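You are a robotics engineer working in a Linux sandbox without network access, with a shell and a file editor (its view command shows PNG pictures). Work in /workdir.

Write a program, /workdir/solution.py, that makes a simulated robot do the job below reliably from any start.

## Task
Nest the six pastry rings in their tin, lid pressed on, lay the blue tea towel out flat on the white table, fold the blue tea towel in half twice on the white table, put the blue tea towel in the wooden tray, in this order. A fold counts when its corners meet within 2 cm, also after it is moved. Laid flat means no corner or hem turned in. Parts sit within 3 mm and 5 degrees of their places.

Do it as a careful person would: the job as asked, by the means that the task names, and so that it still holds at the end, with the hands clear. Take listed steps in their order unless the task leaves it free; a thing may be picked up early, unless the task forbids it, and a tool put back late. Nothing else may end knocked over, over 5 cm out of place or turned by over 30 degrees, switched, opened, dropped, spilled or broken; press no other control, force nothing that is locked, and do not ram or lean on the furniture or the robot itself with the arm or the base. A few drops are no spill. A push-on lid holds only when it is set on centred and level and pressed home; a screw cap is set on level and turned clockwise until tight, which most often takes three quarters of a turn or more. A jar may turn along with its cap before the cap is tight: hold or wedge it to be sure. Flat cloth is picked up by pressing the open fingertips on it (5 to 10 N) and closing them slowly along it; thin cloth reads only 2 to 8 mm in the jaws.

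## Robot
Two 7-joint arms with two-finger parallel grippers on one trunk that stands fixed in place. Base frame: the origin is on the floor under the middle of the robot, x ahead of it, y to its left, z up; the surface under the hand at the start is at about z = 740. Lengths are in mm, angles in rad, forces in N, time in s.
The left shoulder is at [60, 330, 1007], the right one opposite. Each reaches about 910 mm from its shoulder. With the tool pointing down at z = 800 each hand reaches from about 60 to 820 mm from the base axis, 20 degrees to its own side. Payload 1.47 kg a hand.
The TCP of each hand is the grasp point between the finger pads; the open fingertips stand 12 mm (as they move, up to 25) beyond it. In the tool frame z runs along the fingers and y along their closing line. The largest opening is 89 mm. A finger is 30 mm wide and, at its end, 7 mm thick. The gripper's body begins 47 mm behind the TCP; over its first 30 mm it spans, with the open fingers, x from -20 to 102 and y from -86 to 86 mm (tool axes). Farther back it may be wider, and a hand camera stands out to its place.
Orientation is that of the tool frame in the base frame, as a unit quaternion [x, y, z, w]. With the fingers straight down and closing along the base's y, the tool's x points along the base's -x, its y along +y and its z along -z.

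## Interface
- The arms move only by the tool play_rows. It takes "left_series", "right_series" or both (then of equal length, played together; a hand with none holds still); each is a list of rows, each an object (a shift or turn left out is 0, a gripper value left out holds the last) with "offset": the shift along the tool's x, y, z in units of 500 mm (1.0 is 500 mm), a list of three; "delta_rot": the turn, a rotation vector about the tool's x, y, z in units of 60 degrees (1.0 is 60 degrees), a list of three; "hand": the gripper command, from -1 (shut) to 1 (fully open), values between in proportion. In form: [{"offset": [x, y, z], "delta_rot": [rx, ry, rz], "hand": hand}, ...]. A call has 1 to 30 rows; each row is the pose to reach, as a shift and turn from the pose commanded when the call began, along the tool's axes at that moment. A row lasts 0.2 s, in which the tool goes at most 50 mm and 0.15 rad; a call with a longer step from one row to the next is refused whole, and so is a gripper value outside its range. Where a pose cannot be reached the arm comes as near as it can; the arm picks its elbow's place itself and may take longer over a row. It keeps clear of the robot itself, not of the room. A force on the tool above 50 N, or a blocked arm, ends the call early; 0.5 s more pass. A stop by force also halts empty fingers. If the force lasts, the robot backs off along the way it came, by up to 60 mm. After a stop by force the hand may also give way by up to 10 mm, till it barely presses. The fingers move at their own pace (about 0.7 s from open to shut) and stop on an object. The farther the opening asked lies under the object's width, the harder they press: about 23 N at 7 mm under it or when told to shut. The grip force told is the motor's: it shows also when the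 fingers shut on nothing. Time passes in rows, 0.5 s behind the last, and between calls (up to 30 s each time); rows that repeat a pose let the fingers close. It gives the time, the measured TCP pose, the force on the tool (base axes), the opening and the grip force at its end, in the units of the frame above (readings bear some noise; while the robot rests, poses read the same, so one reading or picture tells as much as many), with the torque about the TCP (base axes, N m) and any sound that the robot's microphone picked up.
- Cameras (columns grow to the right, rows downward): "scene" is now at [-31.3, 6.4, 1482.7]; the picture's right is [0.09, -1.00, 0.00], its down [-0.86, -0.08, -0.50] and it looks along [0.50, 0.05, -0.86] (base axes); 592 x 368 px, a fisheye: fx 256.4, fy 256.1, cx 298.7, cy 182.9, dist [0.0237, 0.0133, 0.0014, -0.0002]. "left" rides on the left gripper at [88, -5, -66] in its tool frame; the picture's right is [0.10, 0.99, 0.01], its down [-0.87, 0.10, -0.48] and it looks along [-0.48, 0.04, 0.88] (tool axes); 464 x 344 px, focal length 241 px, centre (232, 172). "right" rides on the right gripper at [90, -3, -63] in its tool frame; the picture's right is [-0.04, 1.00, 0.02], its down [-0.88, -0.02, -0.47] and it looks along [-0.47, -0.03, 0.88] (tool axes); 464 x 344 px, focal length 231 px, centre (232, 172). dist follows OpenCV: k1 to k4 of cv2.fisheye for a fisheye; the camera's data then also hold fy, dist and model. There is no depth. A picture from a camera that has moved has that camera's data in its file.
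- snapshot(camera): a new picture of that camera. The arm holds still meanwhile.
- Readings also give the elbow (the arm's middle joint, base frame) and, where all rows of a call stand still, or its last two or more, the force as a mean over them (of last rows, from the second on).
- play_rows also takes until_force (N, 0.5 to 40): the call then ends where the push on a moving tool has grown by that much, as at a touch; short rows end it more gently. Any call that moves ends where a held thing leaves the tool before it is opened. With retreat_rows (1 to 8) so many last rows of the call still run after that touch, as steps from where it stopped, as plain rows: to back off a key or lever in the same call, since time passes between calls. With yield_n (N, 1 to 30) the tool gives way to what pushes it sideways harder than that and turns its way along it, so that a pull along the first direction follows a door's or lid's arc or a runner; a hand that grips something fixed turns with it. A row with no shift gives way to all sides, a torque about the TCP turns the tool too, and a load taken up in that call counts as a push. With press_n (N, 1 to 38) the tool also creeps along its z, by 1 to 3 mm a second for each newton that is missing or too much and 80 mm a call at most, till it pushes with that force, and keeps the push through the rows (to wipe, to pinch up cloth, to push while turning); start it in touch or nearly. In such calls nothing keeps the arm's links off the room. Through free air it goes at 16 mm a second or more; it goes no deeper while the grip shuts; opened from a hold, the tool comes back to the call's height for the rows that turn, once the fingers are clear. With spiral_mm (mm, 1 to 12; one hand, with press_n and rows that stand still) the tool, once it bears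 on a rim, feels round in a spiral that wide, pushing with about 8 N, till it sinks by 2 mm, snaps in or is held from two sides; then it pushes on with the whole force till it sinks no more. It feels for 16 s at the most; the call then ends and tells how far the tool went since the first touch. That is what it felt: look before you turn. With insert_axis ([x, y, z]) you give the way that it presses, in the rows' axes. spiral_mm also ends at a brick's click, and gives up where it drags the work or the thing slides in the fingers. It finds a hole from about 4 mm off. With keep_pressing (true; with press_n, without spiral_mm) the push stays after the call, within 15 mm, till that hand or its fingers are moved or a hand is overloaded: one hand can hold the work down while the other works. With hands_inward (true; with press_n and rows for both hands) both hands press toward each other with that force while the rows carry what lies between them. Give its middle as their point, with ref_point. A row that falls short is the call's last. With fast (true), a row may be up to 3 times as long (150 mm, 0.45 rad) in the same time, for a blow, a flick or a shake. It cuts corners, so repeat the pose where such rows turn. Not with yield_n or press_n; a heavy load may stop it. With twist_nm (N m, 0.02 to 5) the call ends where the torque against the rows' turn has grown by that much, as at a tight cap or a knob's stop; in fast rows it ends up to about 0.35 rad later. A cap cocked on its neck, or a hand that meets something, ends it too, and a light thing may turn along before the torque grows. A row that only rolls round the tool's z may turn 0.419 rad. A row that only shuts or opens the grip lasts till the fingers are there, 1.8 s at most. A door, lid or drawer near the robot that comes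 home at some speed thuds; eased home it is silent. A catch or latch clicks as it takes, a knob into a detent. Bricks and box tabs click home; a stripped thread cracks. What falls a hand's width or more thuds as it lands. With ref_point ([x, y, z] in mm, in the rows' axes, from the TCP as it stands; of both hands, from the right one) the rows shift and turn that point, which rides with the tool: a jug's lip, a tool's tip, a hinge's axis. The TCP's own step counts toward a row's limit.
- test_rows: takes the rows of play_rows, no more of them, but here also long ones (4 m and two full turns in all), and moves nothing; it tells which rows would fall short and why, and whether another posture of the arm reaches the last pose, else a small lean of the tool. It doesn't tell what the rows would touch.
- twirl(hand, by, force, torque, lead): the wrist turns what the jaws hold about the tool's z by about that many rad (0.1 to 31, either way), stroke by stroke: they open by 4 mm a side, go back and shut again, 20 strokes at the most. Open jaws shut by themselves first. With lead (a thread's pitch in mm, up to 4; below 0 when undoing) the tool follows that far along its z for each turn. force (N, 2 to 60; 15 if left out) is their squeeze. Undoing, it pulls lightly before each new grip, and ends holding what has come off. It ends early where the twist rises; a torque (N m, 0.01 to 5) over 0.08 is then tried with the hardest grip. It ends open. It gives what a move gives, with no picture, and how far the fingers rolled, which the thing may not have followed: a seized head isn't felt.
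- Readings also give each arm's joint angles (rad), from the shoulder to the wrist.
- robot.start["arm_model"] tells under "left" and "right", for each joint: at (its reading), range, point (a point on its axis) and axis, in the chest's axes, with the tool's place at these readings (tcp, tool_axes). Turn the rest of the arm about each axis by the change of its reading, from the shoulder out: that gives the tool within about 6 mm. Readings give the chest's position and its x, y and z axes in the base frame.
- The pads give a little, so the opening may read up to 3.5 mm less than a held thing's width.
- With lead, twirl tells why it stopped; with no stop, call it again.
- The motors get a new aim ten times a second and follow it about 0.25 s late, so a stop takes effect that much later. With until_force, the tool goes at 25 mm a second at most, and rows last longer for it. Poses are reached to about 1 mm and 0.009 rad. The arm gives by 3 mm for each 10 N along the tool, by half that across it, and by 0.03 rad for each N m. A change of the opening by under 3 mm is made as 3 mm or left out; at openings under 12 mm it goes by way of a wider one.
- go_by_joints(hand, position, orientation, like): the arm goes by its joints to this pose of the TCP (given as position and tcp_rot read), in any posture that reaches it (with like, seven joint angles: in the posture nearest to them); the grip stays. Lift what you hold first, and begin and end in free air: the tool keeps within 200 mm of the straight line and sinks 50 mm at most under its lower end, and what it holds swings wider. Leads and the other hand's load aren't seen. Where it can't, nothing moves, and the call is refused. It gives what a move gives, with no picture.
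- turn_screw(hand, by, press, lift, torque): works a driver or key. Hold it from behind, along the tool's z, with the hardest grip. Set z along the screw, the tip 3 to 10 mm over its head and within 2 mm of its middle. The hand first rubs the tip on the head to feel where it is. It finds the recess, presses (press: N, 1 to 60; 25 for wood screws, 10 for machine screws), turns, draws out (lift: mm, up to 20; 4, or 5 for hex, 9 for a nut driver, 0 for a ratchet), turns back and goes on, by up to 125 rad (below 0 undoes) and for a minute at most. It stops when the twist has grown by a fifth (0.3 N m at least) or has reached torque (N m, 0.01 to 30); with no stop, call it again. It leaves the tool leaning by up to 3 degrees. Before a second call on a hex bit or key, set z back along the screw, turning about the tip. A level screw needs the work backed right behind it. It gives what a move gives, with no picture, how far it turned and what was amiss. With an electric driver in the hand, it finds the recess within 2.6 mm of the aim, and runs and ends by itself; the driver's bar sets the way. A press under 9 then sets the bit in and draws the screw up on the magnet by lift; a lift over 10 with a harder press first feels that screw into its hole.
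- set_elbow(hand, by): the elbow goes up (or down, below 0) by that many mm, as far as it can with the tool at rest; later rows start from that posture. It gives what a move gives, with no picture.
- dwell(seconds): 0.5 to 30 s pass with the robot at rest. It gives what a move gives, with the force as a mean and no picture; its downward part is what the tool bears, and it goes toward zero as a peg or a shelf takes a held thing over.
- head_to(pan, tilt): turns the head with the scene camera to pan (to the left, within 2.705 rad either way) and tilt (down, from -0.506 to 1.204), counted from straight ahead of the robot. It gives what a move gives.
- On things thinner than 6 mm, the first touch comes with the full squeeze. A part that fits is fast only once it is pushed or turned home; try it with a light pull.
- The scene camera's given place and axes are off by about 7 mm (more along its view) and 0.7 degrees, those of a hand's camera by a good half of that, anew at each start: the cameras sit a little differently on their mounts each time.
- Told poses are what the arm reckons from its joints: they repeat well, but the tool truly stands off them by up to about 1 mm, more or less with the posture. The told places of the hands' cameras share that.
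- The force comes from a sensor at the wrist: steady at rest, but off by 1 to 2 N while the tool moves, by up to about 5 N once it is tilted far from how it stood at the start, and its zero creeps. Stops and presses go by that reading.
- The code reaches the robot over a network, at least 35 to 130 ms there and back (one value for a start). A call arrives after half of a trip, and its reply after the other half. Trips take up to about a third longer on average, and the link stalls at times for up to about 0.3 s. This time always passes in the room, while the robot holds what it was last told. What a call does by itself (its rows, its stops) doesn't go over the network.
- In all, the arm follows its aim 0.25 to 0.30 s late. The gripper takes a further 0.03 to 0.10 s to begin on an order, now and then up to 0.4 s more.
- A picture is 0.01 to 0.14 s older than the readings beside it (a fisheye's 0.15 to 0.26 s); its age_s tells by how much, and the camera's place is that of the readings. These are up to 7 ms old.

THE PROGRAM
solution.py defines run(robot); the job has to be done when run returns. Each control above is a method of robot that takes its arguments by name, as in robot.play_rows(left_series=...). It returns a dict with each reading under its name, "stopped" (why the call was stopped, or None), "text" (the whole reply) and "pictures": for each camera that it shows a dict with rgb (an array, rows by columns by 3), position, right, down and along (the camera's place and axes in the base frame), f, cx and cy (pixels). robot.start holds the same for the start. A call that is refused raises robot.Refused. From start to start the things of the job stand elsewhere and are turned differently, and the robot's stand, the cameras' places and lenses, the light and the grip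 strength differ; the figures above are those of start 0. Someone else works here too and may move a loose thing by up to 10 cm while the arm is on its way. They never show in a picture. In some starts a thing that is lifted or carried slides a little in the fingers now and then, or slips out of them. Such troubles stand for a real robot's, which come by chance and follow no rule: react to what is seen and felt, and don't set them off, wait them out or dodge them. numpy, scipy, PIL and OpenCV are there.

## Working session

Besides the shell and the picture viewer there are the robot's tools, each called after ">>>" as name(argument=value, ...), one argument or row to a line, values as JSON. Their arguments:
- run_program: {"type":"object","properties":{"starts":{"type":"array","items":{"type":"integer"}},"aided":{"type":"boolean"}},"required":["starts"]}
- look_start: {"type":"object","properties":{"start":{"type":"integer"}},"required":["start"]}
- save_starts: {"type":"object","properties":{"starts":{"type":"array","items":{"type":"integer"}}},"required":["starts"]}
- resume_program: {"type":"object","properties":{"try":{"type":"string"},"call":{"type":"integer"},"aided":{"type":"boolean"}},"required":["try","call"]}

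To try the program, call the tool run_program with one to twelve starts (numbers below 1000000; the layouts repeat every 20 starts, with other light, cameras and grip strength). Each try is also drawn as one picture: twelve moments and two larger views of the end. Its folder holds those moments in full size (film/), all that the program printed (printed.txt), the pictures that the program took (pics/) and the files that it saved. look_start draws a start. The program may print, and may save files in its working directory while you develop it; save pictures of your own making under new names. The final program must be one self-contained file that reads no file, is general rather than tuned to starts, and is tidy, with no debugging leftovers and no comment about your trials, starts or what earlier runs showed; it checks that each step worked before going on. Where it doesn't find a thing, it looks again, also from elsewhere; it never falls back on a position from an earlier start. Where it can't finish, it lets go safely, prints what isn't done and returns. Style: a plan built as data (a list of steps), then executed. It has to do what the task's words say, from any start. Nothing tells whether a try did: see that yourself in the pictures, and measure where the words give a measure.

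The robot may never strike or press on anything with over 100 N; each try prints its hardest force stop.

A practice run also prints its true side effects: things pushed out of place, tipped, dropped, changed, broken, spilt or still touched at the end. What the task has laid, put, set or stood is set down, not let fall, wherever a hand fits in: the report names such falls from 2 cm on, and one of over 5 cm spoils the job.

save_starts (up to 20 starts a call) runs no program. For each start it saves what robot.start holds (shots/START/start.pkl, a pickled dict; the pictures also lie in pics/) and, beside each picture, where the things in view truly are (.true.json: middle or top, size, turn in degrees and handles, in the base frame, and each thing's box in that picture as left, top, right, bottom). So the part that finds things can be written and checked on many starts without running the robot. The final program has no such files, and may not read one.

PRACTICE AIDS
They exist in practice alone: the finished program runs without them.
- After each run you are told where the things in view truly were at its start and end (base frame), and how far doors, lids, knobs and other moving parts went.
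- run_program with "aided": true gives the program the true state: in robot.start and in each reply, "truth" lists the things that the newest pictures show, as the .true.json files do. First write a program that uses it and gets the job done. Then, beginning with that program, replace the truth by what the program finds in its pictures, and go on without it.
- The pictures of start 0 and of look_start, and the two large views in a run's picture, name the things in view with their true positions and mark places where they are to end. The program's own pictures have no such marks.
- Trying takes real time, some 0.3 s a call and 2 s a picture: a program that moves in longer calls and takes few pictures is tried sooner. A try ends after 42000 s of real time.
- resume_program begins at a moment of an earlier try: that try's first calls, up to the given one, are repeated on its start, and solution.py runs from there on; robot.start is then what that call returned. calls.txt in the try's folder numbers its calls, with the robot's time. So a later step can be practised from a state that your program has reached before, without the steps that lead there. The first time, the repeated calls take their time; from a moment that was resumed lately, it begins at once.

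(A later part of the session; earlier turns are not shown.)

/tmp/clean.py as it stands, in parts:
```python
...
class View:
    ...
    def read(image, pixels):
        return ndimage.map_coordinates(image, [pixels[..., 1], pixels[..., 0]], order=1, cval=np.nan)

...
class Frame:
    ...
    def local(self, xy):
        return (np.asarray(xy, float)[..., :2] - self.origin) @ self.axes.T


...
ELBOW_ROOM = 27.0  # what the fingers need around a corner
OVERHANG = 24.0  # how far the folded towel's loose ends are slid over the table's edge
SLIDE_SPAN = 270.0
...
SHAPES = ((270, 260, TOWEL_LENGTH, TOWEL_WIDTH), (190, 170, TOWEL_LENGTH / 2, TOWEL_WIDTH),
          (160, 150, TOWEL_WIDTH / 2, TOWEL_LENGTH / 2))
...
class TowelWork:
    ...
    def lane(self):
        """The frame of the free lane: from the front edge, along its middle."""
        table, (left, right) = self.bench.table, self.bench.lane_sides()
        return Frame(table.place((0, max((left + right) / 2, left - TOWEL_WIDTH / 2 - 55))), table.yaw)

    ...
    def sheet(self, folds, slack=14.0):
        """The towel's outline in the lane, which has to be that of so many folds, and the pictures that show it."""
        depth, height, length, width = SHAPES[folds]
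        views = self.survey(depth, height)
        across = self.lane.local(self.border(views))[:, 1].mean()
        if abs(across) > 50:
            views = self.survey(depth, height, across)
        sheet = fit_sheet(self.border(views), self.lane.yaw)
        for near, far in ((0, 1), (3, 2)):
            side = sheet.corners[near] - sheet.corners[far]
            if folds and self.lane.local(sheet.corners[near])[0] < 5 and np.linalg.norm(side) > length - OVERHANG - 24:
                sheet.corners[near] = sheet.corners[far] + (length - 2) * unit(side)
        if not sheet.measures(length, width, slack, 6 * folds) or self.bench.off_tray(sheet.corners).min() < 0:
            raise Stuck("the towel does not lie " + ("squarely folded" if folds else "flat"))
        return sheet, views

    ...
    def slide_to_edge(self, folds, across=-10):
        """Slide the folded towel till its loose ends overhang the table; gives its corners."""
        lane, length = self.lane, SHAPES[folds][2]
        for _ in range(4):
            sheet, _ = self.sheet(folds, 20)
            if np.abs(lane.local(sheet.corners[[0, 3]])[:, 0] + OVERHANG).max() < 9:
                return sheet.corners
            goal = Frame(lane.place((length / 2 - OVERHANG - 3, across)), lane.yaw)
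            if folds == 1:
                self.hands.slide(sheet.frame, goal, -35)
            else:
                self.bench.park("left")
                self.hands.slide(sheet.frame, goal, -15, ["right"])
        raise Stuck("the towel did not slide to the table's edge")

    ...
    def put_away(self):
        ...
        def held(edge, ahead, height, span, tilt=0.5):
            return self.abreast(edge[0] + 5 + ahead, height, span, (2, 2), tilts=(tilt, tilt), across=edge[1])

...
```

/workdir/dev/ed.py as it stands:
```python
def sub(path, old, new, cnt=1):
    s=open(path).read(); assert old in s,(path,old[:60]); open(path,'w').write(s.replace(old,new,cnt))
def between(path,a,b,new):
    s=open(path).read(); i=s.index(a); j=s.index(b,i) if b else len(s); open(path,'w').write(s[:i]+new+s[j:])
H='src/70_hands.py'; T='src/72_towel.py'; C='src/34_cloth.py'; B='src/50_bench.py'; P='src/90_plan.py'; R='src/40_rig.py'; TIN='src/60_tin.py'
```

```bash
cd /workdir && grep -H "< slide_to_edge (., 2" runs/1[34]*/log.txt | sed 's/log.txt//' | cut -c1-270 | tail -30; grep -h STATE runs/140_start316/log.txt | cut -c1-300
```

```text
runs/133_start213/:< slide_to_edge (., 2, 19.54) -> [[262.4, -119.2], [425.3, -126.1], [434.6, 109.7], [271.6, 112.8]] TOWEL [[268, -111, 756], [275, -113, 748], [266, -107, 751], [271, -114, 755]] open 0.25
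runs/133_start214/:< slide_to_edge (., 2, 100.52) -> [[303.0, -118.2], [465.9, -123.7], [462.1, 116.6], [299.1, 112.9]] TOWEL [[303, -111, 749], [308, -111, 736], [304, -108, 736], [304, -112, 742]] open 0.25
runs/133_start217/:< slide_to_edge (., 2, 0.28) -> [[250.7, -116.3], [413.7, -119.9], [411.3, 118.7], [248.3, 115.6]] TOWEL [[251, -109, 750], [259, -113, 740], [253, -110, 738], [252, -111, 749]] open 0.25
runs/133_start219/:< slide_to_edge (., 2, 79.98) -> [[277.7, -118.4], [440.6, -113.4], [430.0, 123.7], [267.2, 115.4]] TOWEL [[277, -115, 748], [281, -111, 732], [277, -106, 731], [274, -115, 747]] open 0.26
runs/133_start305/:< slide_to_edge (., 2, 117.61) -> [[346.7, -115.9], [509.2, -128.9], [516.5, 108.8], [353.7, 117.4]] TOWEL [[344, -113, 757], [348, -115, 740], [343, -113, 742], [343, -114, 756]] open 0.25
runs/133_start306/:< slide_to_edge (., 2, 123.16) -> [[306.3, -123.2], [468.8, -109.8], [444.0, 126.5], [281.4, 114.4]] TOWEL [[312, -111, 747], [319, -114, 758], [308, -119, 761], [316, -114, 748]] open 0.26
runs/133_start307/:< slide_to_edge (., 2, 6.60) -> [[352.0, -118.9], [514.3, -103.5], [487.1, 128.8], [325.1, 110.5]] TOWEL [[354, -113, 745], [364, -96, 746], [352, -111, 745], [362, -115, 741]] open 0.25
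runs/133_start308/:< slide_to_edge (., 2, 87.54) -> [[203.1, -120.1], [366.1, -118.2], [355.2, 118.4], [192.2, 117.5]] TOWEL [[200, -117, 741], [201, -118, 748], [203, -114, 750], [205, -116, 739]] open 0.26
runs/133_start309/:< slide_to_edge (., 2, 73.96) -> [[221.9, -115.6], [384.2, -130.3], [394.8, 106.6], [232.3, 119.3]] TOWEL [[224, -111, 745], [232, -109, 736], [228, -107, 738], [223, -110, 742]] open 0.25
runs/133_start310/:< slide_to_edge (., 2, 196.85) -> [[254.4, -112.5], [415.7, -136.6], [444.9, 102.1], [282.3, 113.9]] TOWEL [[254, -107, 743], [256, -107, 732], [250, -107, 733], [255, -109, 742]] open 0.26
runs/133_start311/:< slide_to_edge (., 2, 73.47) -> [[276.9, -116.6], [439.6, -105.9], [415.7, 130.6], [254.0, 109.6]] TOWEL [[282, -114, 753], [281, -111, 741], [278, -110, 743], [283, -115, 752]] open 0.25
runs/138_start304/:< slide_to_edge (., 2, -27.79) -> [[324.2, -118.3], [487.2, -119.4], [472.5, 117.1], [309.5, 117.6]] TOWEL [[324, -116, 738], [328, -108, 739], [332, -113, 738], [324, -105, 742]] open 0.25
runs/140_start224/:< slide_to_edge (., 2, -26.59) -> [[321.4, -112.4], [484.3, -118.1], [477.0, 119.4], [314.0, 115.7]] TOWEL [[322, -112, 739], [328, -109, 732], [324, -107, 732], [319, -110, 738]] open 0.25
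runs/140_start229/:< slide_to_edge (., 2, 77.05) -> [[220.4, -114.8], [382.6, -130.9], [394.4, 106.8], [231.7, 116.8]] TOWEL [[222, -110, 737], [225, -112, 736], [227, -113, 728], [230, -105, 741]] open 0.25
runs/140_start233/:< slide_to_edge (., 2, 19.39) -> [[261.7, -113.3], [424.2, -126.7], [436.3, 108.7], [273.5, 116.5]] TOWEL [[266, -111, 746], [273, -111, 741], [269, -107, 741], [263, -111, 744]] open 0.25
runs/140_start316/:< slide_to_edge (., 2, 121.12) -> [[266.5, -115.9], [429.4, -109.6], [403.6, 128.3], [241.6, 110.0]] TOWEL [[266, -112, 749], [276, -117, 746], [267, -114, 744], [264, -111, 745]] open 0.25
runs/140_start317/:< slide_to_edge (., 2, 3.03) -> [[249.9, -113.5], [412.8, -118.5], [411.0, 119.5], [248.1, 116.0]] TOWEL [[255, -111, 754], [263, -112, 744], [253, -106, 740], [256, -109, 752]] open 0.25
runs/140_start318/:< slide_to_edge (., 2, -0.38) -> [[253.9, -116.8], [416.5, -105.2], [390.8, 131.7], [229.1, 110.6]] TOWEL [[259, -115, 755], [270, -114, 749], [256, -107, 748], [258, -111, 752]] open 0.25
runs/140_start319/:< slide_to_edge (., 2, 89.62) -> [[286.5, -114.9], [449.5, -112.9], [428.2, 125.6], [265.9, 110.6]] TOWEL [[287, -108, 743], [289, -114, 728], [285, -112, 728], [280, -108, 733]] open 0.25
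runs/140_start320/:< slide_to_edge (., 2, 23.26) -> [[342.2, -113.2], [504.8, -102.1], [475.9, 131.1], [314.0, 112.0]] TOWEL [[354, -112, 740], [343, -111, 740], [345, -115, 739], [352, -110, 741]] open 0.25
runs/140_start321/:< slide_to_edge (., 2, 144.29) -> [[188.3, 15.1], [350.7, 0.9], [363.4, 235.4], [200.6, 243.8]] TOWEL [[195, 20, 744], [205, 18, 745], [201, 13, 743], [200, 27, 749]] open 0.26
runs/140_start322/:< slide_to_edge (., 2, 34.54) -> [[275.8, -113.8], [438.2, -127.4], [444.3, 111.1], [281.4, 114.5]] TOWEL [[276, -103, 745], [281, -111, 738], [277, -108, 739], [273, -106, 738]] open 0.25
runs/140_start323/:< slide_to_edge (., 2, 111.80) -> [[281.9, -120.1], [443.7, -101.2], [427.1, 130.6], [264.8, 115.3]] TOWEL [[283, -104, 757], [292, -114, 737], [281, -103, 733], [296, -106, 745]] open 0.25
STATE 166 {'z': 745.2413601349979, 'table': ([278.0, 0.0], 0.06544984694978735), 'tray': ([562.5121197176683, -442.2940512008573], 0.098176493209759), 'tin': [511.76196304789596, 150.4744820565651], 'mount': {'left': [-0.14723345491702983, -3.919038747236195, 6.492907744934718, -0.003338896273551012
```

```bash
cd /workdir && cat > dev/scan_layers.py <<'E'
import glob,re,ast,numpy as np
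from scipy.spatial.distance import pdist
rows=[]
for f in sorted(glob.glob('runs/*/log.txt')):
    L=open(f).read().splitlines()
    for i,l in enumerate(L):
        if l.startswith('< clasp (., left'):
            m=re.search(r'\(([\d.]+), ([\d.]+)\)\s*$',l)
            if not m: continue
            nxt=[x for x in L[i:] if 'TOWEL [[' in x]
            if not nxt: continue
            c=np.array(ast.literal_eval(re.search(r'TOWEL (\[\[.*?\]\])',nxt[0]).group(1)),float)
            rows.append((float(m.group(2)),float(m.group(1)),round(pdist(c).max()),f.split('/')[1]))
rows.sort()
print(len(rows))
for r in rows[:25]: print(r)
print([r for r in rows if r[2]>25])
E
python dev/scan_layers.py
```

```text
82
(3.7, 4.3, 20, '133_start306')
(3.9, 4.7, 14, '140_start317')
(3.9, 4.8, 9, '140_start233')
(4.0, 4.3, 11, '140_start322')
(4.0, 4.4, 10, '140_start224')
(4.0, 4.7, 12, '133_start309')
(4.0, 4.8, 16, '133_start311')
(4.0, 5.2, 13, '133_start213')
(4.0, 5.6, 11, '140_start229')
(4.1, 4.3, 11, '140_start320')
(4.1, 5.2, 11, '140_start318')
(4.1, 5.2, 13, '111_start160')
(4.1, 6.5, 11, '140_start321')
(4.3, 4.8, 15, '133_start214')
(4.3, 5.1, 16, '111_start153')
(4.3, 5.3, 19, '111_start159')
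(4.3, 5.9, 11, '111_start175')
(4.3, 6.1, 17, '111_start167')
(4.3, 6.5, 13, '111_start169')
(4.4, 4.4, 7, '138_start304')
(4.4, 4.4, 12, '127_start206')
(4.4, 4.4, 13, '111_start164')
(4.4, 4.4, 15, '111_start171')
(4.4, 4.4, 22, '126_start203')
(4.4, 4.8, 11, '133_start305')
[(88.3, 4.4, 30, '100_start112'), (88.3, 6.4, 28, '102_start129'), (88.4, 4.8, 31, '102_start121'), (88.7, 4.4, 28, '110_start139'), (88.7, 6.5, 33, '097_start66'), (88.8, 4.0, 148, '102_start120'), (88.8, 4.4, 27, '100_start110'), (88.8, 4.4, 35, '100_start110'), (88.8, 4.8, 28, '100_start115'), (88.8, 5.2, 34, '102_start120'), (88.8, 6.0, 31, '102_start125'), (88.8, 6.7, 32, '108_start135'), (88.8, 11.1, 33, '102_start121'), (88.8, 13.3, 34, '102_start121'), (88.9, 6.2, 28, '100_start113')]
```

```bash
cd /workdir && python - <<'E'
exec(open('dev/ed.py').read())
sub('src/70_hands.py',"OVERHANG = 24.0  # how far the folded towel's loose ends are slid over the table's edge","OVERHANG = {1: 24.0, 2: 30.0}  # by the number of folds: how far the loose ends are slid over the table's edge")
sub('src/72_towel.py',"""            if folds and self.lane.local(sheet.corners[near])[0] < 5 and np.linalg.norm(side) > length - OVERHANG - 24:
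""","""            overhangs = folds and self.lane.local(sheet.corners[near])[0] < 5
            if overhangs and np.linalg.norm(side) > length - OVERHANG[folds] - 24:
""")
sub('src/72_towel.py',"lane, length = self.lane, SHAPES[folds][2]","lane, length, overhang = self.lane, SHAPES[folds][2], OVERHANG[folds]")
sub('src/72_towel.py',"[:, 0] + OVERHANG).max() < 9","[:, 0] + overhang).max() < 9")
sub('src/72_towel.py',"length / 2 - OVERHANG - 3","length / 2 - overhang - 3")
sub('src/72_towel.py',"edge[0] + 5 + ahead","edge[0] + 11 + ahead")
E
cat src/*.py > solution.py && python -m py_compile solution.py && cp solution.py /tmp/clean.py && python dev/unused.py; diff solution.py dev/solution_142.py; grep -n "def towel_mask" -A32 solution.py; grep -n "def measures" -A14 solution.py; grep -n "def frame" -B2 -A10 solution.py
```

```text
unused local find_front_edge row
max line 135
2068 print(f"{step.name}: {trouble}")
2088 print("Not done:", "; ".join(step.name for step in plan[done:-1]))
2090 print("Done.")
1325c1325
< OVERHANG = {1: 24.0, 2: 30.0}  # by the number of folds: how far the loose ends are slid over the table's edge
---
> OVERHANG = 24.0  # how far the folded towel's loose ends are slid over the table's edge
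1574,1575c1574
<             overhangs = folds and self.lane.local(sheet.corners[near])[0] < 5
<             if overhangs and np.linalg.norm(side) > length - OVERHANG[folds] - 24:
---
>             if folds and self.lane.local(sheet.corners[near])[0] < 5 and np.linalg.norm(side) > length - OVERHANG - 24:
1862c1861
<         lane, length, overhang = self.lane, SHAPES[folds][2], OVERHANG[folds]
---
>         lane, length = self.lane, SHAPES[folds][2]
1865c1864
<             if np.abs(lane.local(sheet.corners[[0, 3]])[:, 0] + overhang).max() < 9:
---
>             if np.abs(lane.local(sheet.corners[[0, 3]])[:, 0] + OVERHANG).max() < 9:
1867c1866
<             goal = Frame(lane.place((length / 2 - overhang - 3, across)), lane.yaw)
---
>             goal = Frame(lane.place((length / 2 - OVERHANG - 3, across)), lane.yaw)
1969c1968
<             return self.abreast(edge[0] + 11 + ahead, height, span, (2, 2), tilts=(tilt, tilt), across=edge[1])
---
>             return self.abreast(edge[0] + 5 + ahead, height, span, (2, 2), tilts=(tilt, tilt), across=edge[1])
572:def towel_mask(views, grid, z, table):
573-    """The cells of the table that the towel covers: its blue squares and the pale stripes beside them."""
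574-    dye, seen = dye_map(views, at(grid.xy, z))
575-    seen &= table.local(grid.xy)[..., 0] > 0
576-    squares = blue_squares(dye * seen, grid)
577-    if squares.sum() * grid.cell ** 2 < 600:
578-        raise Stuck("the towel is not in sight")
579-    near = grown(squares, 16, grid) & seen
580-    around = grown(near, 25, grid) & ~near & seen
581-    total, weight = (cv2.GaussianBlur(around * layer, (0, 0), 12 / grid.cell) for layer in (dye.clip(-0.04, 0.16), 1.0))
582-    mask = near & (dye > 0.075 + total / (weight + 1e-4))
583-    return largest_patch(ndimage.binary_fill_holes(~grown(~grown(mask, 14, grid), 14, grid)))
584-
585-
586-def hanging_dye(view, top, sideways, grid):
587-    """How blue an upright plane looks; the grid runs sideways and down from a point."""
588-    return dye_map([view], top + grid.xy @ [at(sideways, 0), (0, 0, -1)])[0]
589-
590-
591-def outline(mask, grid):
592-    """Points along a patch's border, 2 mm apart."""
593-    contours, _ = cv2.findContours(mask.astype(np.uint8), cv2.RETR_EXTERNAL, cv2.CHAIN_APPROX_NONE)
594-    points = ndimage.gaussian_filter1d(grid.place(max(contours, key=len)[:, 0, ::-1]), 1.5, axis=0, mode="wrap")
595-    points = np.vstack([points, points[:1]])
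596-    run = np.r_[0, np.cumsum(np.linalg.norm(np.diff(points, axis=0), axis=1))]
597-    return np.stack([np.interp(np.arange(0, run[-1], 2.0), run, axis) for axis in points.T], axis=-1)
598-
599-
600-def first_crossings(along, across, lines):
601-    """How far along each of these lines a border's points are first met."""
602-    return np.where(np.abs(across - lines[:, None]) < 1.5, along, np.inf).min(axis=1)
603-
604-
544:    def measures(self, length, width, slack, shrink=0.0):
545-        """Whether it is a clean rectangle of this length ahead and this width across; its sides may have shrunk."""
546-        excess = self.sides - [length, width] * 2
547-        return self.flaw < slack + 5 and excess.max() < slack and excess.min() > -slack - shrink
548-
549-
550-def grown(mask, by, grid):
551-    return ndimage.distance_transform_edt(~mask) * grid.cell <= by
552-
553-
554-def dye_map(views, points):
555-    """How blue these points look in the nearest pictures, and which of them any picture shows."""
556-    dye, seen = 0.0, 0.0
557-    for view in views:
558-        red, blue = view.tints()
535-
536-    @property
537:    def frame(self):
538-        return Frame(self.corners.mean(axis=0), bearing([-1, 1, 1, -1] @ self.corners))
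539-
540-    def tip(self, index):
541-        corner = self.corners[index]
542-        return Tip(corner, unit(unit(self.corners[index - 1] - corner) + unit(self.corners[index - 3] - corner)), np.pi / 2)
543-
544-    def measures(self, length, width, slack, shrink=0.0):
545-        """Whether it is a clean rectangle of this length ahead and this width across; its sides may have shrunk."""
546-        excess = self.sides - [length, width] * 2
547-        return self.flaw < slack + 5 and excess.max() < slack and excess.min() > -slack - shrink
```

```bash
cd /workdir && cp solution.py dev/solution_145.py && cp -r src src_bak145
```

```text
(no output)
```

>>> run_program(
  starts=[248,249,250,251,252,253,254,255,256,257,258,261],
)

```text
start 248: the program ran to its end; ended at 886 s after 485 calls; force stops 0; side effects: none; picture: runs/145_start248/film.png
truly, at the start (base frame, mm): smallest pastry ring middle [474.0, 29.0, 748.0], turned -151.0 degrees; very small pastry ring middle [306.0, 112.0, 748.0], turned 53.0 degrees; small pastry ring middle [300.0, -129.0, 748.0], turned 176.0 degrees; medium pastry ring middle [362.0, 27.0, 748.0], turned 71.0 degrees; large pastry ring middle [490.0, -241.0, 748.0], turned -107.0 degrees; largest pastry ring middle [308.0, -233.0, 748.0], turned 128.0 degrees; tin lid middle [352.0, 178.0, 747.0], turned 179.0 degrees; blue tea towel middle [499.0, -67.0, 757.0], its own corners [[614.0, 8.0, 738.0], [578.0, -75.0, 741.0], [382.0, -146.0, 734.0], [582.0, -14.0, 781.0]], 16% lying open; white table top [566.0, 264.0, 733.0], turned -90.0 degrees; linen tray top [441.0, -435.0, 739.0], turned -87.0 degrees; ring tin middle [479.0, 169.0, 752.0], turned -139.0 degrees; wooden tray middle [441.0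, -435.0, 748.0], turned -87.0 degrees; green t-shirt middle [456.0, 444.0, 761.0], its own corners (two of the hem, then the upper outer ends) [[508.0, 386.0, 735.0], [419.0, 423.0, 734.0], [519.0, 503.0, 734.0], [503.0, 461.0, 769.0]], the middle of its top edge [492.0, 469.0, 762.0], 22% lying open
truly, at the end (base frame, mm): tin lid middle [481.0, 169.0, 777.0], turned 179.0 degrees; blue tea towel middle [458.0, -417.0, 743.0], its own corners [[343.0, -352.0, 742.0], [347.0, -355.0, 741.0], [346.0, -360.0, 740.0], [346.0, -352.0, 744.0]], 25% lying open; white table top [566.0, 264.0, 733.0], turned -90.0 degrees; linen tray top [448.0, -428.0, 739.0], turned -86.0 degrees; green t-shirt middle [456.0, 444.0, 761.0], its own corners (two of the hem, then the upper outer ends) [[508.0, 386.0, 735.0], [419.0, 423.0, 734.0], [519.0, 503.0, 734.0], [503.0, 461.0, 769.0]], the middle of its top edge [492.0, 469.0, 762.0], 22% lying open; wooden tray middle [448.0, -428.0, 748.0], turned -86.0 degrees
Done.

start 249: the program ran to its end; ended at 794 s after 451 calls; force stops 0; side effects: none; picture: runs/145_start249/film.png
truly, at the start (base frame, mm): smallest pastry ring middle [337.0, 9.0, 759.0], turned -108.0 degrees; very small pastry ring middle [308.0, -231.0, 759.0], turned -6.0 degrees; small pastry ring middle [524.0, 19.0, 759.0], turned -84.0 degrees; medium pastry ring middle [271.0, -142.0, 759.0], turned -9.0 degrees; large pastry ring middle [277.0, -283.0, 759.0], turned -93.0 degrees; largest pastry ring middle [338.0, 66.0, 759.0], turned -173.0 degrees; tin lid middle [361.0, 195.0, 758.0], turned 58.0 degrees; blue tea towel middle [527.0, -137.0, 772.0], its own corners [[640.0, -86.0, 746.0], [617.0, -177.0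, 745.0], [383.0, -193.0, 745.0], [574.0, -164.0, 759.0]], 16% lying open; white table top [617.0, 237.0, 744.0], turned -95.0 degrees; linen tray top [482.0, -432.0, 750.0], turned -97.0 degrees; ring tin middle [498.0, 151.0, 763.0], turned -58.0 degrees; wooden tray middle [482.0, -432.0, 759.0], turned -97.0 degrees
truly, at the end (base frame, mm): tin lid middle [500.0, 151.0, 788.0], turned 58.0 degrees; blue tea towel middle [481.0, -435.0, 757.0], its own corners [[384.0, -353.0, 760.0], [385.0, -361.0, 751.0], [385.0, -355.0, 753.0], [389.0, -351.0, 759.0]], 23% lying open; white table top [617.0, 237.0, 744.0], turned -95.0 degrees; linen tray top [483.0, -435.0, 750.0], turned -97.0 degrees; wooden tray middle [483.0, -435.0, 759.0], turned -97.0 degrees; green t-shirt middle [523.0, 426.0, 772.0], its own corners (two of the hem, then the upper outer ends) [[570.0, 364.0, 746.0], [485.0, 408.0, 745.0], [591.0, 480.0, 745.0], [571.0, 439.0, 781.0]], the middle of its top edge [562.0, 448.0, 773.0], 22% lying open
Done.

start 250: the program ran to its end; ended at 1139 s after 660 calls; force stops 0; side effects: none; picture: runs/145_start250/film.png
truly, at the start (base frame, mm): smallest pastry ring middle [294.0, -119.0, 748.0], turned -157.0 degrees; very small pastry ring middle [364.0, -86.0, 748.0], turned 152.0 degrees; small pastry ring middle [524.0, 116.0, 748.0], turned -133.0 degrees; medium pastry ring middle [355.0, -296.0, 748.0], turned -104.0 degrees; large pastry ring middle [273.0, -365.0, 748.0], turned -139.0 degrees; largest pastry ring middle [357.0, -389.0, 748.0], turned -74.0 degrees; tin lid middle [416.0, 15.0, 747.0], turned 115.0 degrees; blue tea towel middle [555.0, -281.0, 755.0], its own corners [[648.0, -175.0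, 734.0], [645.0, -254.0, 761.0], [447.0, -386.0, 737.0], [611.0, -255.0, 771.0]], 19% lying open; white table top [651.0, 106.0, 733.0], turned -97.0 degrees; linen tray top [411.0, -588.0, 739.0], turned -100.0 degrees; wooden tray middle [411.0, -588.0, 748.0], turned -100.0 degrees; ring tin middle [551.0, 29.0, 752.0], turned -68.0 degrees; green t-shirt middle [564.0, 298.0, 761.0], its own corners (two of the hem, then the upper outer ends) [[608.0, 234.0, 735.0], [525.0, 282.0, 734.0], [635.0, 349.0, 734.0], [613.0, 309.0, 770.0]], the middle of its top edge [604.0, 319.0, 762.0], 22% lying open
truly, at the end (base frame, mm): tin lid middle [553.0, 29.0, 777.0], turned 115.0 degrees; blue tea towel middle [334.0, -9.0, 732.0], its own corners [[250.0, -111.0, 723.0], [254.0, -105.0, 708.0], [253.0, -105.0, 711.0], [248.0, -107.0, 719.0]], 24% lying open; white table top [651.0, 106.0, 733.0], turned -97.0 degrees; linen tray top [411.0, -588.0, 739.0], turned -100.0 degrees; ring tin middle [553.0, 29.0, 752.0], turned -68.0 degrees; green t-shirt middle [564.0, 298.0, 761.0], its own corners (two of the hem, then the upper outer ends) [[608.0, 234.0, 735.0], [525.0, 282.0, 734.0], [635.0, 349.0, 734.0], [613.0, 309.0, 770.0]], the middle of its top edge [604.0, 319.0, 762.0], 22% lying open
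nest the large ring: the fingers met something beside a part
put the towel in the tray: the towel did not slide to the table's edge
put the towel in the tray: the towel is not in sight
put the towel in the tray: the towel did not slide to the table's edge
put the towel in the tray: the towel is not in sight
put the towel in the tray: the towel did not slide to the table's edge
put the towel in the tray: the towel is not in sight
put the towel in the tray: the towel did not slide to the table's edge
put the towel in the tray: the towel is not in sight
Not done: put the towel in the tray; slide the tray back to its place

start 251: the program ran to its end; ended at 1050 s after 571 calls; force stops 1, the hardest at 96 N; side effects: ring tin tipped; picture: runs/145_start251/film.png
truly, at the start (base frame, mm): smallest pastry ring middle [465.0, 265.0, 748.0], turned -40.0 degrees; very small pastry ring middle [307.0, 222.0, 748.0], turned -88.0 degrees; small pastry ring middle [463.0, 19.0, 748.0], turned -161.0 degrees; medium pastry ring middle [334.0, -43.0, 748.0], turned 29.0 degrees; large pastry ring middle [349.0, -108.0, 748.0], turned 42.0 degrees; largest pastry ring middle [367.0, -189.0, 748.0], turned -27.0 degrees; tin lid middle [405.0, 120.0, 747.0], turned 2.0 degrees; blue tea towel middle [547.0, -86.0, 754.0], its own corners [[629.0, 32.0, 735.0], [657.0, -62.0, 734.0], [446.0, -185.0, 734.0], [561.0, -93.0, 792.0]], 20% lying open; white table top [611.0, 288.0, 733.0], turned -85.0 degrees; linen tray top [567.0, -378.0, 739.0], turned -78.0 degrees; wooden tray middle [567.0, -378.0, 748.0], turned -78.0 degrees; ring tin middle [513.0, 174.0, 752.0], turned -108.0 degrees; green t-shirt middle [487.0, 459.0, 761.0], its own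 corners (two of the hem, then the upper outer ends) [[544.0, 405.0, 735.0], [453.0, 435.0, 734.0], [546.0, 523.0, 734.0], [533.0, 479.0, 770.0]], the middle of its top edge [522.0, 487.0, 762.0], 22% lying open
truly, at the end (base frame, mm): tin lid middle [553.0, 157.0, 772.0], turned 12.0 degrees; blue tea towel middle [578.0, -368.0, 743.0], its own corners [[459.0, -321.0, 741.0], [459.0, -326.0, 741.0], [457.0, -329.0, 740.0], [456.0, -324.0, 742.0]], 26% lying open; white table top [611.0, 288.0, 733.0], turned -85.0 degrees; linen tray top [573.0, -374.0, 739.0], turned -77.0 degrees; green t-shirt middle [487.0, 459.0, 761.0], its own corners (two of the hem, then the upper outer ends) [[544.0, 405.0, 735.0], [453.0, 435.0, 734.0], [546.0, 523.0, 734.0], [533.0, 479.0, 770.0]], the middle of its top edge [522.0, 487.0, 762.0], 22% lying open
fold the towel in half: stopped in row 11 (left hand): the force on the tool passed its limit at 96 N (the readings are from after the stop); the commanded pose is now the measured one
fold the towel in half: the towel does not lie squarely folded
fold the towel in half: the fingers closed on something other than the towel
fold the towel in half: the towel does not lie squarely folded
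lay the towel out flat: the towel does not lie flat
Done.

start 252: the program ran to its end; ended at 1430 s after 748 calls; force stops 1, the hardest at 65 N; side effects: none; picture: runs/145_start252/film.png
truly, at the start (base frame, mm): smallest pastry ring middle [496.0, 101.0, 751.0], turned 93.0 degrees; very small pastry ring middle [382.0, -237.0, 751.0], turned -166.0 degrees; small pastry ring middle [597.0, 5.0, 751.0], turned 66.0 degrees; medium pastry ring middle [436.0, 31.0, 751.0], turned -80.0 degrees; large pastry ring middle [455.0, -59.0, 751.0], turned -5.0 degrees; largest pastry ring middle [370.0, -331.0, 751.0], turned -97.0 degrees; tin lid middle [509.0, 193.0, 750.0], turned -103.0 degrees; blue tea towel middle [641.0, -216.0, 758.0], its own corners [[739.0, -103.0, 758.0], [744.0, -202.0, 737.0], [547.0, -325.0, 737.0], [575.0, -144.0, 764.0]], 23% lying open; white table top [728.0, 169.0, 736.0], turned -95.0 degrees; linen tray top [590.0, -509.0, 742.0], turned -100.0 degrees; ring tin middle [611.0, 84.0, 755.0], turned -134.0 degrees; green t-shirt middle [635.0, 359.0, 765.0], its own corners (two of the hem, then the upper outer ends) [[681.0, 296.0, 738.0], [597.0, 341.0, 738.0], [704.0, 411.0, 737.0], [683.0, 371.0, 773.0]], the middle of its top edge [674.0, 380.0, 765.0], 22% lying open
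truly, at the end (base frame, mm): tin lid middle [618.0, 73.0, 780.0], turned -105.0 degrees; blue tea towel middle [594.0, -507.0, 747.0], its own corners [[499.0, -420.0, 743.0], [516.0, -417.0, 748.0], [502.0, -412.0, 745.0], [501.0, -418.0, 745.0]], 25% lying open; white table top [728.0, 169.0, 736.0], turned -95.0 degrees; linen tray top [596.0, -503.0, 742.0], turned -100.0 degrees
nest the largest ring: a part was not in the grip
lay the towel out flat: the towel's tip was no longer in its place
lay the towel out flat: the towel does not lie flat
lay the towel out flat: the towel is not in the grip
lay the towel out flat: the towel does not lie flat
lay the towel out flat: the towel does not lie flat
lay the towel out flat: the towel does not lie flat
lay the towel out flat: stopped in row 11 (left hand): the arm was blocked (forearm on something outside); the commanded pose is now the measured one
Done.

start 253: the program ran to its end; ended at 913 s after 498 calls; force stops 0; side effects: none; picture: runs/145_start253/film.png
truly, at the start (base frame, mm): smallest pastry ring middle [314.0, -232.0, 761.0], turned 34.0 degrees; very small pastry ring middle [536.0, 55.0, 761.0], turned -136.0 degrees; small pastry ring middle [412.0, 131.0, 761.0], turned -135.0 degrees; medium pastry ring middle [346.0, 217.0, 761.0], turned 81.0 degrees; large pastry ring middle [343.0, 24.0, 761.0], turned 12.0 degrees; largest pastry ring middle [420.0, 296.0, 761.0], turned -80.0 degrees; tin lid middle [353.0, -70.0, 760.0], turned 35.0 degrees; blue tea towel middle [574.0, -89.0, 774.0], its own corners [[648.0, -17.0, 747.0], [668.0, -96.0, 747.0], [456.0, -151.0, 747.0], [653.0, -42.0, 803.0]], 17% lying open; white table top [659.0, 296.0, 746.0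], turned -94.0 degrees; linen tray top [459.0, -383.0, 752.0], turned -81.0 degrees; ring tin middle [565.0, 197.0, 765.0], turned -141.0 degrees; wooden tray middle [459.0, -383.0, 761.0], turned -81.0 degrees
truly, at the end (base frame, mm): tin lid middle [567.0, 198.0, 790.0], turned 35.0 degrees; blue tea towel middle [467.0, -371.0, 756.0], its own corners [[346.0, -319.0, 755.0], [351.0, -319.0, 754.0], [350.0, -321.0, 753.0], [349.0, -326.0, 766.0]], 26% lying open; white table top [659.0, 296.0, 746.0], turned -94.0 degrees; linen tray top [465.0, -377.0, 752.0], turned -81.0 degrees; wooden tray middle [465.0, -377.0, 761.0], turned -81.0 degrees; green t-shirt middle [564.0, 484.0, 774.0], its own corners (two of the hem, then the upper outer ends) [[611.0, 422.0, 748.0], [526.0, 466.0, 747.0], [631.0, 538.0, 747.0], [612.0, 497.0, 782.0]], the middle of its top edge [602.0, 506.0, 775.0], 22% lying open
lay the towel out flat: the towel does not lie flat
lay the towel out flat: the towel does not lie flat
Done.

start 254: the program ran to its end; ended at 901 s after 491 calls; force stops 0; side effects: none; picture: runs/145_start254/film.png
truly, at the start (base frame, mm): smallest pastry ring middle [430.0, -17.0, 751.0], turned 21.0 degrees; very small pastry ring middle [426.0, 190.0, 751.0], turned 86.0 degrees; small pastry ring middle [419.0, 109.0, 751.0], turned -160.0 degrees; medium pastry ring middle [407.0, -128.0, 751.0], turned -91.0 degrees; large pastry ring middle [412.0, -200.0, 751.0], turned -109.0 degrees; largest pastry ring middle [437.0, -292.0, 751.0], turned -92.0 degrees; tin lid middle [532.0, 16.0, 750.0], turned -105.0 degrees; blue tea towel middle [631.0, -141.0, 761.0], its own corners [[736.0, -59.0, 737.0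], [730.0, -157.0, 741.0], [519.0, -228.0, 737.0], [692.0, -119.0, 787.0]], 18% lying open; white table top [675.0, 237.0, 736.0], turned -92.0 degrees; linen tray top [567.0, -457.0, 742.0], turned -87.0 degrees; ring tin middle [585.0, 148.0, 755.0], turned -60.0 degrees; green t-shirt middle [571.0, 420.0, 764.0], its own corners (two of the hem, then the upper outer ends) [[621.0, 361.0, 737.0], [533.0, 400.0, 737.0], [636.0, 477.0, 737.0], [618.0, 435.0, 772.0]], the middle of its top edge [608.0, 444.0, 765.0], 22% lying open; wooden tray middle [567.0, -457.0, 751.0], turned -87.0 degrees
truly, at the end (base frame, mm): tin lid middle [587.0, 149.0, 780.0], turned -105.0 degrees; blue tea towel middle [575.0, -448.0, 746.0], its own corners [[463.0, -388.0, 743.0], [464.0, -386.0, 749.0], [464.0, -384.0, 745.0], [463.0, -388.0, 744.0]], 25% lying open; white table top [675.0, 237.0, 736.0], turned -92.0 degrees; linen tray top [570.0, -450.0, 742.0], turned -87.0 degrees
nest the medium ring: a part was not in the grip
Done.

start 255: the program ran to its end; ended at 802 s after 447 calls; force stops 0; side effects: none; picture: runs/145_start255/film.png
truly, at the start (base frame, mm): smallest pastry ring middle [318.0, -199.0, 754.0], turned -40.0 degrees; very small pastry ring middle [436.0, 339.0, 754.0], turned 92.0 degrees; small pastry ring middle [350.0, 280.0, 754.0], turned -139.0 degrees; medium pastry ring middle [350.0, -51.0, 754.0], turned -81.0 degrees; large pastry ring middle [351.0, 147.0, 754.0], turned -122.0 degrees; largest pastry ring middle [386.0, -219.0, 754.0], turned -85.0 degrees; tin lid middle [523.0, 127.0, 753.0], turned 103.0 degrees; blue tea towel middle [544.0, -58.0, 762.0], its own corners [[619.0, 41.0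, 740.0], [642.0, -49.0, 741.0], [440.0, -174.0, 740.0], [608.0, -9.0, 795.0]], 19% lying open; white table top [558.0, 334.0, 739.0], turned -85.0 degrees; linen tray top [563.0, -342.0, 745.0], turned -70.0 degrees; ring tin middle [466.0, 236.0, 758.0], turned -56.0 degrees; wooden tray middle [563.0, -342.0, 754.0], turned -70.0 degrees; green t-shirt middle [433.0, 504.0, 767.0], its own corners (two of the hem, then the upper outer ends) [[490.0, 451.0, 741.0], [398.0, 480.0, 740.0], [491.0, 569.0, 740.0], [478.0, 525.0, 776.0]], the middle of its top edge [467.0, 532.0, 768.0], 22% lying open
truly, at the end (base frame, mm): tin lid middle [468.0, 237.0, 783.0], turned 103.0 degrees; blue tea towel middle [561.0, -337.0, 749.0], its own corners [[437.0, -302.0, 755.0], [434.0, -313.0, 746.0], [438.0, -300.0, 748.0], [440.0, -298.0, 754.0]], 26% lying open; white table top [558.0, 334.0, 739.0], turned -85.0 degrees; linen tray top [565.0, -337.0, 745.0], turned -71.0 degrees; green t-shirt middle [433.0, 504.0, 767.0], its own corners (two of the hem, then the upper outer ends) [[490.0, 451.0, 741.0], [398.0, 480.0, 740.0], [491.0, 569.0, 740.0], [478.0, 525.0, 776.0]], the middle of its top edge [467.0, 532.0, 768.0], 22% lying open
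nest the largest ring: a part was not in the grip
Done.

start 256: the program ran to its end; ended at 835 s after 468 calls; force stops 0; side effects: none; picture: runs/145_start256/film.png
truly, at the start (base frame, mm): smallest pastry ring middle [455.0, 109.0, 762.0], turned -87.0 degrees; very small pastry ring middle [464.0, -8.0, 762.0], turned -138.0 degrees; small pastry ring middle [333.0, -242.0, 762.0], turned -170.0 degrees; medium pastry ring middle [396.0, -155.0, 762.0], turned -101.0 degrees; large pastry ring middle [338.0, -90.0, 762.0], turned -56.0 degrees; largest pastry ring middle [348.0, -342.0, 762.0], turned 113.0 degrees; tin lid middle [333.0, 230.0, 761.0], turned 126.0 degrees; blue tea towel middle [582.0, -134.0, 773.0], its own corners [[672.0, -34.0, 749.0], [681.0, -128.0, 748.0], [477.0, -227.0, 748.0], [640.0, -70.0, 809.0]], 18% lying open; white table top [607.0, 246.0, 747.0], turned -86.0 degrees; linen tray top [562.0, -446.0, 753.0], turned -83.0 degrees; ring tin middle [511.0, 152.0, 766.0], turned -35.0 degrees; green t-shirt middle [486.0, 418.0, 775.0], its own corners (two of the hem, then the upper outer ends) [[541.0, 364.0, 749.0], [451.0, 395.0, 748.0], [545.0, 481.0, 748.0], [532.0, 438.0, 783.0]], the middle of its top edge [521.0, 445.0, 776.0], 22% lying open; wooden tray middle [562.0, -446.0, 762.0], turned -83.0 degrees
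truly, at the end (base frame, mm): tin lid middle [514.0, 151.0, 791.0], turned 127.0 degrees; blue tea towel middle [568.0, -438.0, 757.0], its own corners [[453.0, -381.0, 761.0], [453.0, -384.0, 754.0], [454.0, -379.0, 754.0], [454.0, -376.0, 759.0]], 25% lying open; white table top [607.0, 246.0, 747.0], turned -86.0 degrees; linen tray top [566.0, -440.0, 753.0], turned -83.0 degrees; green t-shirt middle [486.0, 418.0, 775.0], its own corners (two of the hem, then the upper outer ends) [[541.0, 364.0, 749.0], [451.0, 395.0, 748.0], [545.0, 481.0, 748.0], [532.0, 438.0, 783.0]], the middle of its top edge [521.0, 445.0, 776.0], 22% lying open
nest the largest ring: a part was not in the grip
Done.

start 257: the program ran to its end; ended at 729 s after 412 calls; force stops 0; side effects: none; picture: runs/145_start257/film.png
truly, at the start (base frame, mm): smallest pastry ring middle [407.0, 177.0, 756.0], turned -85.0 degrees; very small pastry ring middle [351.0, 150.0, 756.0], turned 104.0 degrees; small pastry ring middle [354.0, 93.0, 756.0], turned -60.0 degrees; medium pastry ring middle [317.0, -96.0, 756.0], turned -15.0 degrees; large pastry ring middle [334.0, 4.0, 756.0], turned -107.0 degrees; largest pastry ring middle [328.0, -192.0, 756.0], turned -86.0 degrees; tin lid middle [403.0, 263.0, 755.0], turned 82.0 degrees; blue tea towel middle [578.0, -27.0, 763.0], its own corners [[684.0, 87.0, 764.0], [681.0, 0.0, 741.0], [485.0, -156.0, 741.0], [623.0, 24.0, 792.0]], 20% lying open; white table top [620.0, 351.0, 741.0], turned -90.0 degrees; linen tray top [520.0, -358.0, 747.0], turned -88.0 degrees; green t-shirt middle [511.0, 532.0, 769.0], its own corners (two of the hem, then the upper outer ends) [[563.0, 473.0, 742.0],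 [475.0, 511.0, 742.0], [575.0, 590.0, 742.0], [558.0, 548.0, 777.0]], the middle of its top edge [548.0, 556.0, 770.0], 22% lying open; ring tin middle [511.0, 254.0, 760.0], turned -63.0 degrees; wooden tray middle [520.0, -358.0, 756.0], turned -88.0 degrees
truly, at the end (base frame, mm): tin lid middle [513.0, 253.0, 785.0], turned 82.0 degrees; blue tea towel middle [530.0, -351.0, 751.0], its own corners [[420.0, -294.0, 747.0], [420.0, -285.0, 760.0], [415.0, -281.0, 752.0], [420.0, -290.0, 749.0]], 26% lying open; white table top [620.0, 351.0, 741.0], turned -90.0 degrees; linen tray top [523.0, -351.0, 747.0], turned -88.0 degrees; green t-shirt middle [511.0, 532.0, 769.0], its own corners (two of the hem, then the upper outer ends) [[563.0, 473.0, 742.0], [475.0, 511.0, 742.0], [575.0, 590.0, 742.0], [558.0, 548.0, 777.0]], the middle of its top edge [548.0, 556.0, 770.0], 22% lying open; wooden tray middle [523.0, -351.0, 756.0], turned -88.0 degrees
Done.

start 258: the program ran to its end; ended at 767 s after 408 calls; force stops 0; side effects: none; picture: runs/145_start258/film.png
truly, at the start (base frame, mm): smallest pastry ring middle [310.0, -44.0, 762.0], turned -99.0 degrees; very small pastry ring middle [329.0, 131.0, 762.0], turned 17.0 degrees; small pastry ring middle [437.0, 146.0, 762.0], turned 47.0 degrees; medium pastry ring middle [330.0, -190.0, 762.0], turned 147.0 degrees; large pastry ring middle [439.0, 352.0, 762.0], turned 87.0 degrees; largest pastry ring middle [398.0, -156.0, 762.0], turned -87.0 degrees; tin lid middle [359.0, 225.0, 761.0], turned -43.0 degrees; blue tea towel middle [511.0, 3.0, 771.0], its own corners [[584.0, 110.0, 747.0], [604.0, 17.0, 748.0], [400.0, -78.0, 747.0], [583.0, 41.0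, 780.0]], 18% lying open; white table top [577.0, 393.0, 747.0], turned -85.0 degrees; linen tray top [497.0, -326.0, 753.0], turned -84.0 degrees; ring tin middle [480.0, 278.0, 766.0], turned -102.0 degrees; green t-shirt middle [452.0, 563.0, 775.0], its own corners (two of the hem, then the upper outer ends) [[509.0, 510.0, 748.0], [417.0, 539.0, 748.0], [510.0, 628.0, 748.0], [497.0, 584.0, 783.0]], the middle of its top edge [486.0, 591.0, 776.0], 22% lying open; wooden tray middle [497.0, -326.0, 762.0], turned -84.0 degrees
truly, at the end (base frame, mm): tin lid middle [482.0, 278.0, 791.0], turned -43.0 degrees; blue tea towel middle [508.0, -319.0, 757.0], its own corners [[391.0, -261.0, 761.0], [397.0, -263.0, 753.0], [399.0, -257.0, 754.0], [392.0, -258.0, 761.0]], 25% lying open; white table top [577.0, 393.0, 747.0], turned -85.0 degrees; linen tray top [503.0, -320.0, 753.0], turned -84.0 degrees; green t-shirt middle [452.0, 563.0, 775.0], its own corners (two of the hem, then the upper outer ends) [[509.0, 510.0, 748.0], [417.0, 539.0, 748.0], [510.0, 628.0, 748.0], [497.0, 584.0, 783.0]], the middle of its top edge [486.0, 591.0, 776.0], 22% lying open; wooden tray middle [503.0, -320.0, 762.0], turned -84.0 degrees; ring tin middle [482.0, 278.0, 766.0], turned -102.0 degrees
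Done.

start 261: the program ran to its end; ended at 1092 s after 601 calls; force stops 0; side effects: none; picture: runs/145_start261/film.png
truly, at the start (base frame, mm): smallest pastry ring middle [216.0, -105.0, 760.0], turned 157.0 degrees; very small pastry ring middle [342.0, 108.0, 760.0], turned 133.0 degrees; small pastry ring middle [484.0, 111.0, 760.0], turned -119.0 degrees; medium pastry ring middle [306.0, -34.0, 760.0], turned 166.0 degrees; large pastry ring middle [354.0, 206.0, 760.0], turned -99.0 degrees; largest pastry ring middle [328.0, -202.0, 760.0], turned -94.0 degrees; tin lid middle [383.0, 297.0, 759.0], turned -33.0 degrees; blue tea towel middle [469.0, -25.0, 770.0], its own corners [[562.0, 70.0, 747.0], [576.0, -19.0, 746.0], [366.0, -115.0, 746.0], [527.0, 20.0, 788.0]], 18% lying open; white table top [580.0, 320.0, 745.0], turned -94.0 degrees; linen tray top [425.0, -375.0, 751.0], turned -96.0 degrees; ring tin middle [486.0, 218.0, 764.0], turned -150.0 degrees; green t-shirt middle [484.0, 508.0, 773.0], its own corners (two of the hem, then the upper outer ends) [[531.0, 447.0, 747.0], [446.0, 490.0, 746.0], [551.0, 562.0, 746.0], [532.0, 521.0, 782.0]], the middle of its top edge [522.0, 530.0, 774.0], 22% lying open; wooden tray middle [425.0, -375.0, 760.0], turned -96.0 degrees
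truly, at the end (base frame, mm): tin lid middle [487.0, 218.0, 789.0], turned -33.0 degrees; blue tea towel middle [428.0, -360.0, 757.0], its own corners [[324.0, -280.0, 756.0], [321.0, -294.0, 752.0], [327.0, -283.0, 753.0], [326.0, -284.0, 754.0]], 25% lying open; white table top [580.0, 320.0, 745.0], turned -94.0 degrees; linen tray top [427.0, -369.0, 751.0], turned -96.0 degrees; green t-shirt middle [484.0, 508.0, 773.0], its own corners (two of the hem, then the upper outer ends) [[531.0, 447.0, 747.0], [446.0, 490.0, 746.0], [551.0, 562.0, 746.0], [532.0, 521.0, 782.0]], the middle of its top edge [522.0, 530.0, 774.0], 22% lying open; wooden tray middle [427.0, -369.0, 760.0], turned -96.0 degrees
lay the towel out flat: the towel does not lie flat
lay the towel out flat: the towel does not lie flat
Done.
```

```bash
cd /workdir && python - <<'E'
import numpy as np
from scipy.spatial.distance import pdist
D={248:[[343,-352,742],[347,-355,741],[346,-360,740],[346,-352,744]],
249:[[384,-353,760],[385,-361,751],[385,-355,753],[389,-351,759]],
251:[[459,-321,741],[459,-326,741],[457,-329,740],[456,-324,742]],
252:[[499,-420,743],[516,-417,748],[502,-412,745],[501,-418,745]],
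253:[[346,-319,755],[351,-319,754],[350,-321,753],[349,-326,766]],
254:[[463,-388,743],[464,-386,749],[464,-384,745],[463,-388,744]],
255:[[437,-302,755],[434,-313,746],[438,-300,748],[440,-298,754]],
256:[[453,-381,761],[453,-384,754],[454,-379,754],[454,-376,759]],
257:[[420,-294,747],[420,-285,760],[415,-281,752],[420,-290,749]],
258:[[391,-261,761],[397,-263,753],[399,-257,754],[392,-258,761]],
261:[[324,-280,756],[321,-294,752],[327,-283,753],[326,-284,754]]}
for k,c in D.items(): print(k,'%.1f'%pdist(np.array(c,float)).max(),end=' | ')
E
ls runs/145_start251/film runs/145_start251/pics | tr '\n' ' '; echo; ls runs/145_start250/pics | tail -50 | tr '\n' ' '
```

```text
248 8.9 | 249 13.4 | 251 8.3 | 252 18.0 | 253 14.0 | 254 6.4 | 255 18.0 | 256 9.5 | 257 15.8 | 258 11.4 | 261 14.9 | runs/145_start251/film: 00_0s.png 01_45s.png 02_87s.png 03_141s.png 04_220s.png 05_325s.png 06_438s.png 07_598s.png 08_696s.png 09_862s.png 10_1000s.png 11_1050s.png  runs/145_start251/pics: 000_left.json 000_left.png 000_right.json 000_right.png 000_scene.json 000_scene.png 007_scene.json 007_scene.png 008_scene.json 008_scene.png 010_right.json 010_right.png 013_left.json 013_left.png 014_right.json 014_right.png 016_left.json 016_left.png 017_right.json 017_right.png 019_left.json 019_left.png 020_right.json 020_right.png 023_left.json 023_left.png 024_right.json 024_right.png 026_left.json 026_left.png 027_right.json 027_right.png 030_left.json 030_left.png 031_right.json 031_right.png 033_left.json 033_left.png 034_right.json 034_right.png 047_left.json 047_left.png 049_left.json 049_left.png 052_left.json 052_left.png 060_left.json 060_left.png 066_left.json 066_left.png 068_left.json 068_left.png 076_left.json 076_left.png 082_left.json 082_left.png 084_left.json 084_left.png 092_left.json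 092_left.png 098_left.json 098_left.png 100_left.json 100_left.png 107_left.json 107_left.png 113_left.json 113_left.png 115_left.json 115_left.png 122_left.json 122_left.png 128_left.json 128_left.png 130_left.json 130_left.png 137_left.json 137_left.png 143_left.json 143_left.png 145_left.json 145_left.png 152_left.json 152_left.png 165_scene.json 165_scene.png 167_right.json 167_right.png 169_right.json 169_right.png 179_right.json 179_right.png 188_right.json 188_right.png 197_left.json 197_left.png 201_left.json 201_left.png 203_left.json 203_left.png 214_scene.json 214_scene.png 219_right.json 219_right.png 221_right.json 221_right.png 230_scene.json 230_scene.png 235_scene.json 235_scene.png 241_left.json 241_left.png 242_right.json 242_right.png 249_left.json 249_left.png 262_left.json 262_left.png 263_right.json 263_right.png 269_left.json 269_left.png 270_right.json 270_right.png 281_left.json 281_left.png 282_right.json 282_right.png 284_left.json 284_left.png 285_right.json 285_right.png 287_right.json 287_right.png 289_right.json 289_right.png 291_right.json 291_right.png 293_right.json 293_right.png 296_left.json 296_left.png 298_left.json 298_left.png 300_left.json 300_left.png 302_left.json 302_left.png 308_left.json 308_left.png 310_left.json 310_left.png 312_left.json 312_left.png 313_right.json 313_right.png 316_left.json 316_left.png 317_right.json 317_right.png 323_left.json 323_left.png 324_right.json 324_right.png 326_left.json 326_left.png 327_right.json 327_right.png 329_left.json 329_left.png 330_right.json 330_right.png 340_left.json 340_left.png 341_right.json 341_right.png 344_left.json 344_left.png 345_right.json 345_right.png 349_scene.json 349_scene.png 351_right.json 351_right.png 354_right.json 354_right.png 361_left.json 361_left.png 367_left.json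 367_left.png 369_left.json 369_left.png 381_scene.json 381_scene.png 386_left.json 386_left.png 388_left.json 388_left.png 396_scene.json 396_scene.png 403_left.json 403_left.png 404_right.json 404_right.png 410_left.json 410_left.png 411_right.json 411_right.png 424_left.json 424_left.png 425_right.json 425_right.png 431_left.json 431_left.png 432_right.json 432_right.png 443_left.json 443_left.png 444_right.json 444_right.png 446_left.json 446_left.png 447_right.json 447_right.png 449_right.json 449_right.png 451_right.json 451_right.png 453_right.json 453_right.png 456_right.json 456_right.png 458_left.json 458_left.png 460_left.json 460_left.png 462_left.json 462_left.png 464_left.json 464_left.png 466_left.json 466_left.png 467_right.json 467_right.png 469_left.json 469_left.png 470_right.json 470_right.png 481_left.json 481_left.png 482_right.json 482_right.png 484_left.json 484_left.png 485_right.json 485_right.png 490_left.json 490_left.png 491_right.json 491_right.png 508_left.json 508_left.png 509_right.json 509_right.png 511_left.json 511_left.png 512_right.json 512_right.png 524_right.json 524_right.png 532_left.json 532_left.png 533_right.json 533_right.png 535_left.json 535_left.png 536_right.json 536_right.png 545_left.json 545_left.png 546_right.json 546_right.png 549_left.json 549_left.png 550_right.json 550_right.png 554_scene.json 554_scene.png 556_right.json 556_right.png 565_right.json 565_right.png 591_right.json 591_right.png 600_scene.json 600_scene.png 602_right.json 602_right.png 605_scene.json 605_scene.png 607_right.json 607_right.png 616_right.json 616_right.png 619_scene.json 619_scene.png 621_right.json 621_right.png 
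646_right.json 646_right.png 649_left.json 649_left.png 650_right.json 650_right.png 652_left.json 652_left.png 653_right.json 653_right.png 655_left.json 655_left.png 656_right.json 656_right.png 664_left.json 664_left.png 665_right.json 665_right.png 667_left.json 667_left.png 668_right.json 668_right.png 678_left.json 678_left.png 679_right.json 679_right.png 681_left.json 681_left.png 682_right.json 682_right.png 690_left.json 690_left.png 691_right.json 691_right.png 693_left.json 693_left.png 694_right.json 694_right.png 702_scene.json 702_scene.png 704_right.json 704_right.png 707_left.json 707_left.png 708_right.json 708_right.png 711_left.json 711_left.png 712_right.json 712_right.png 
```

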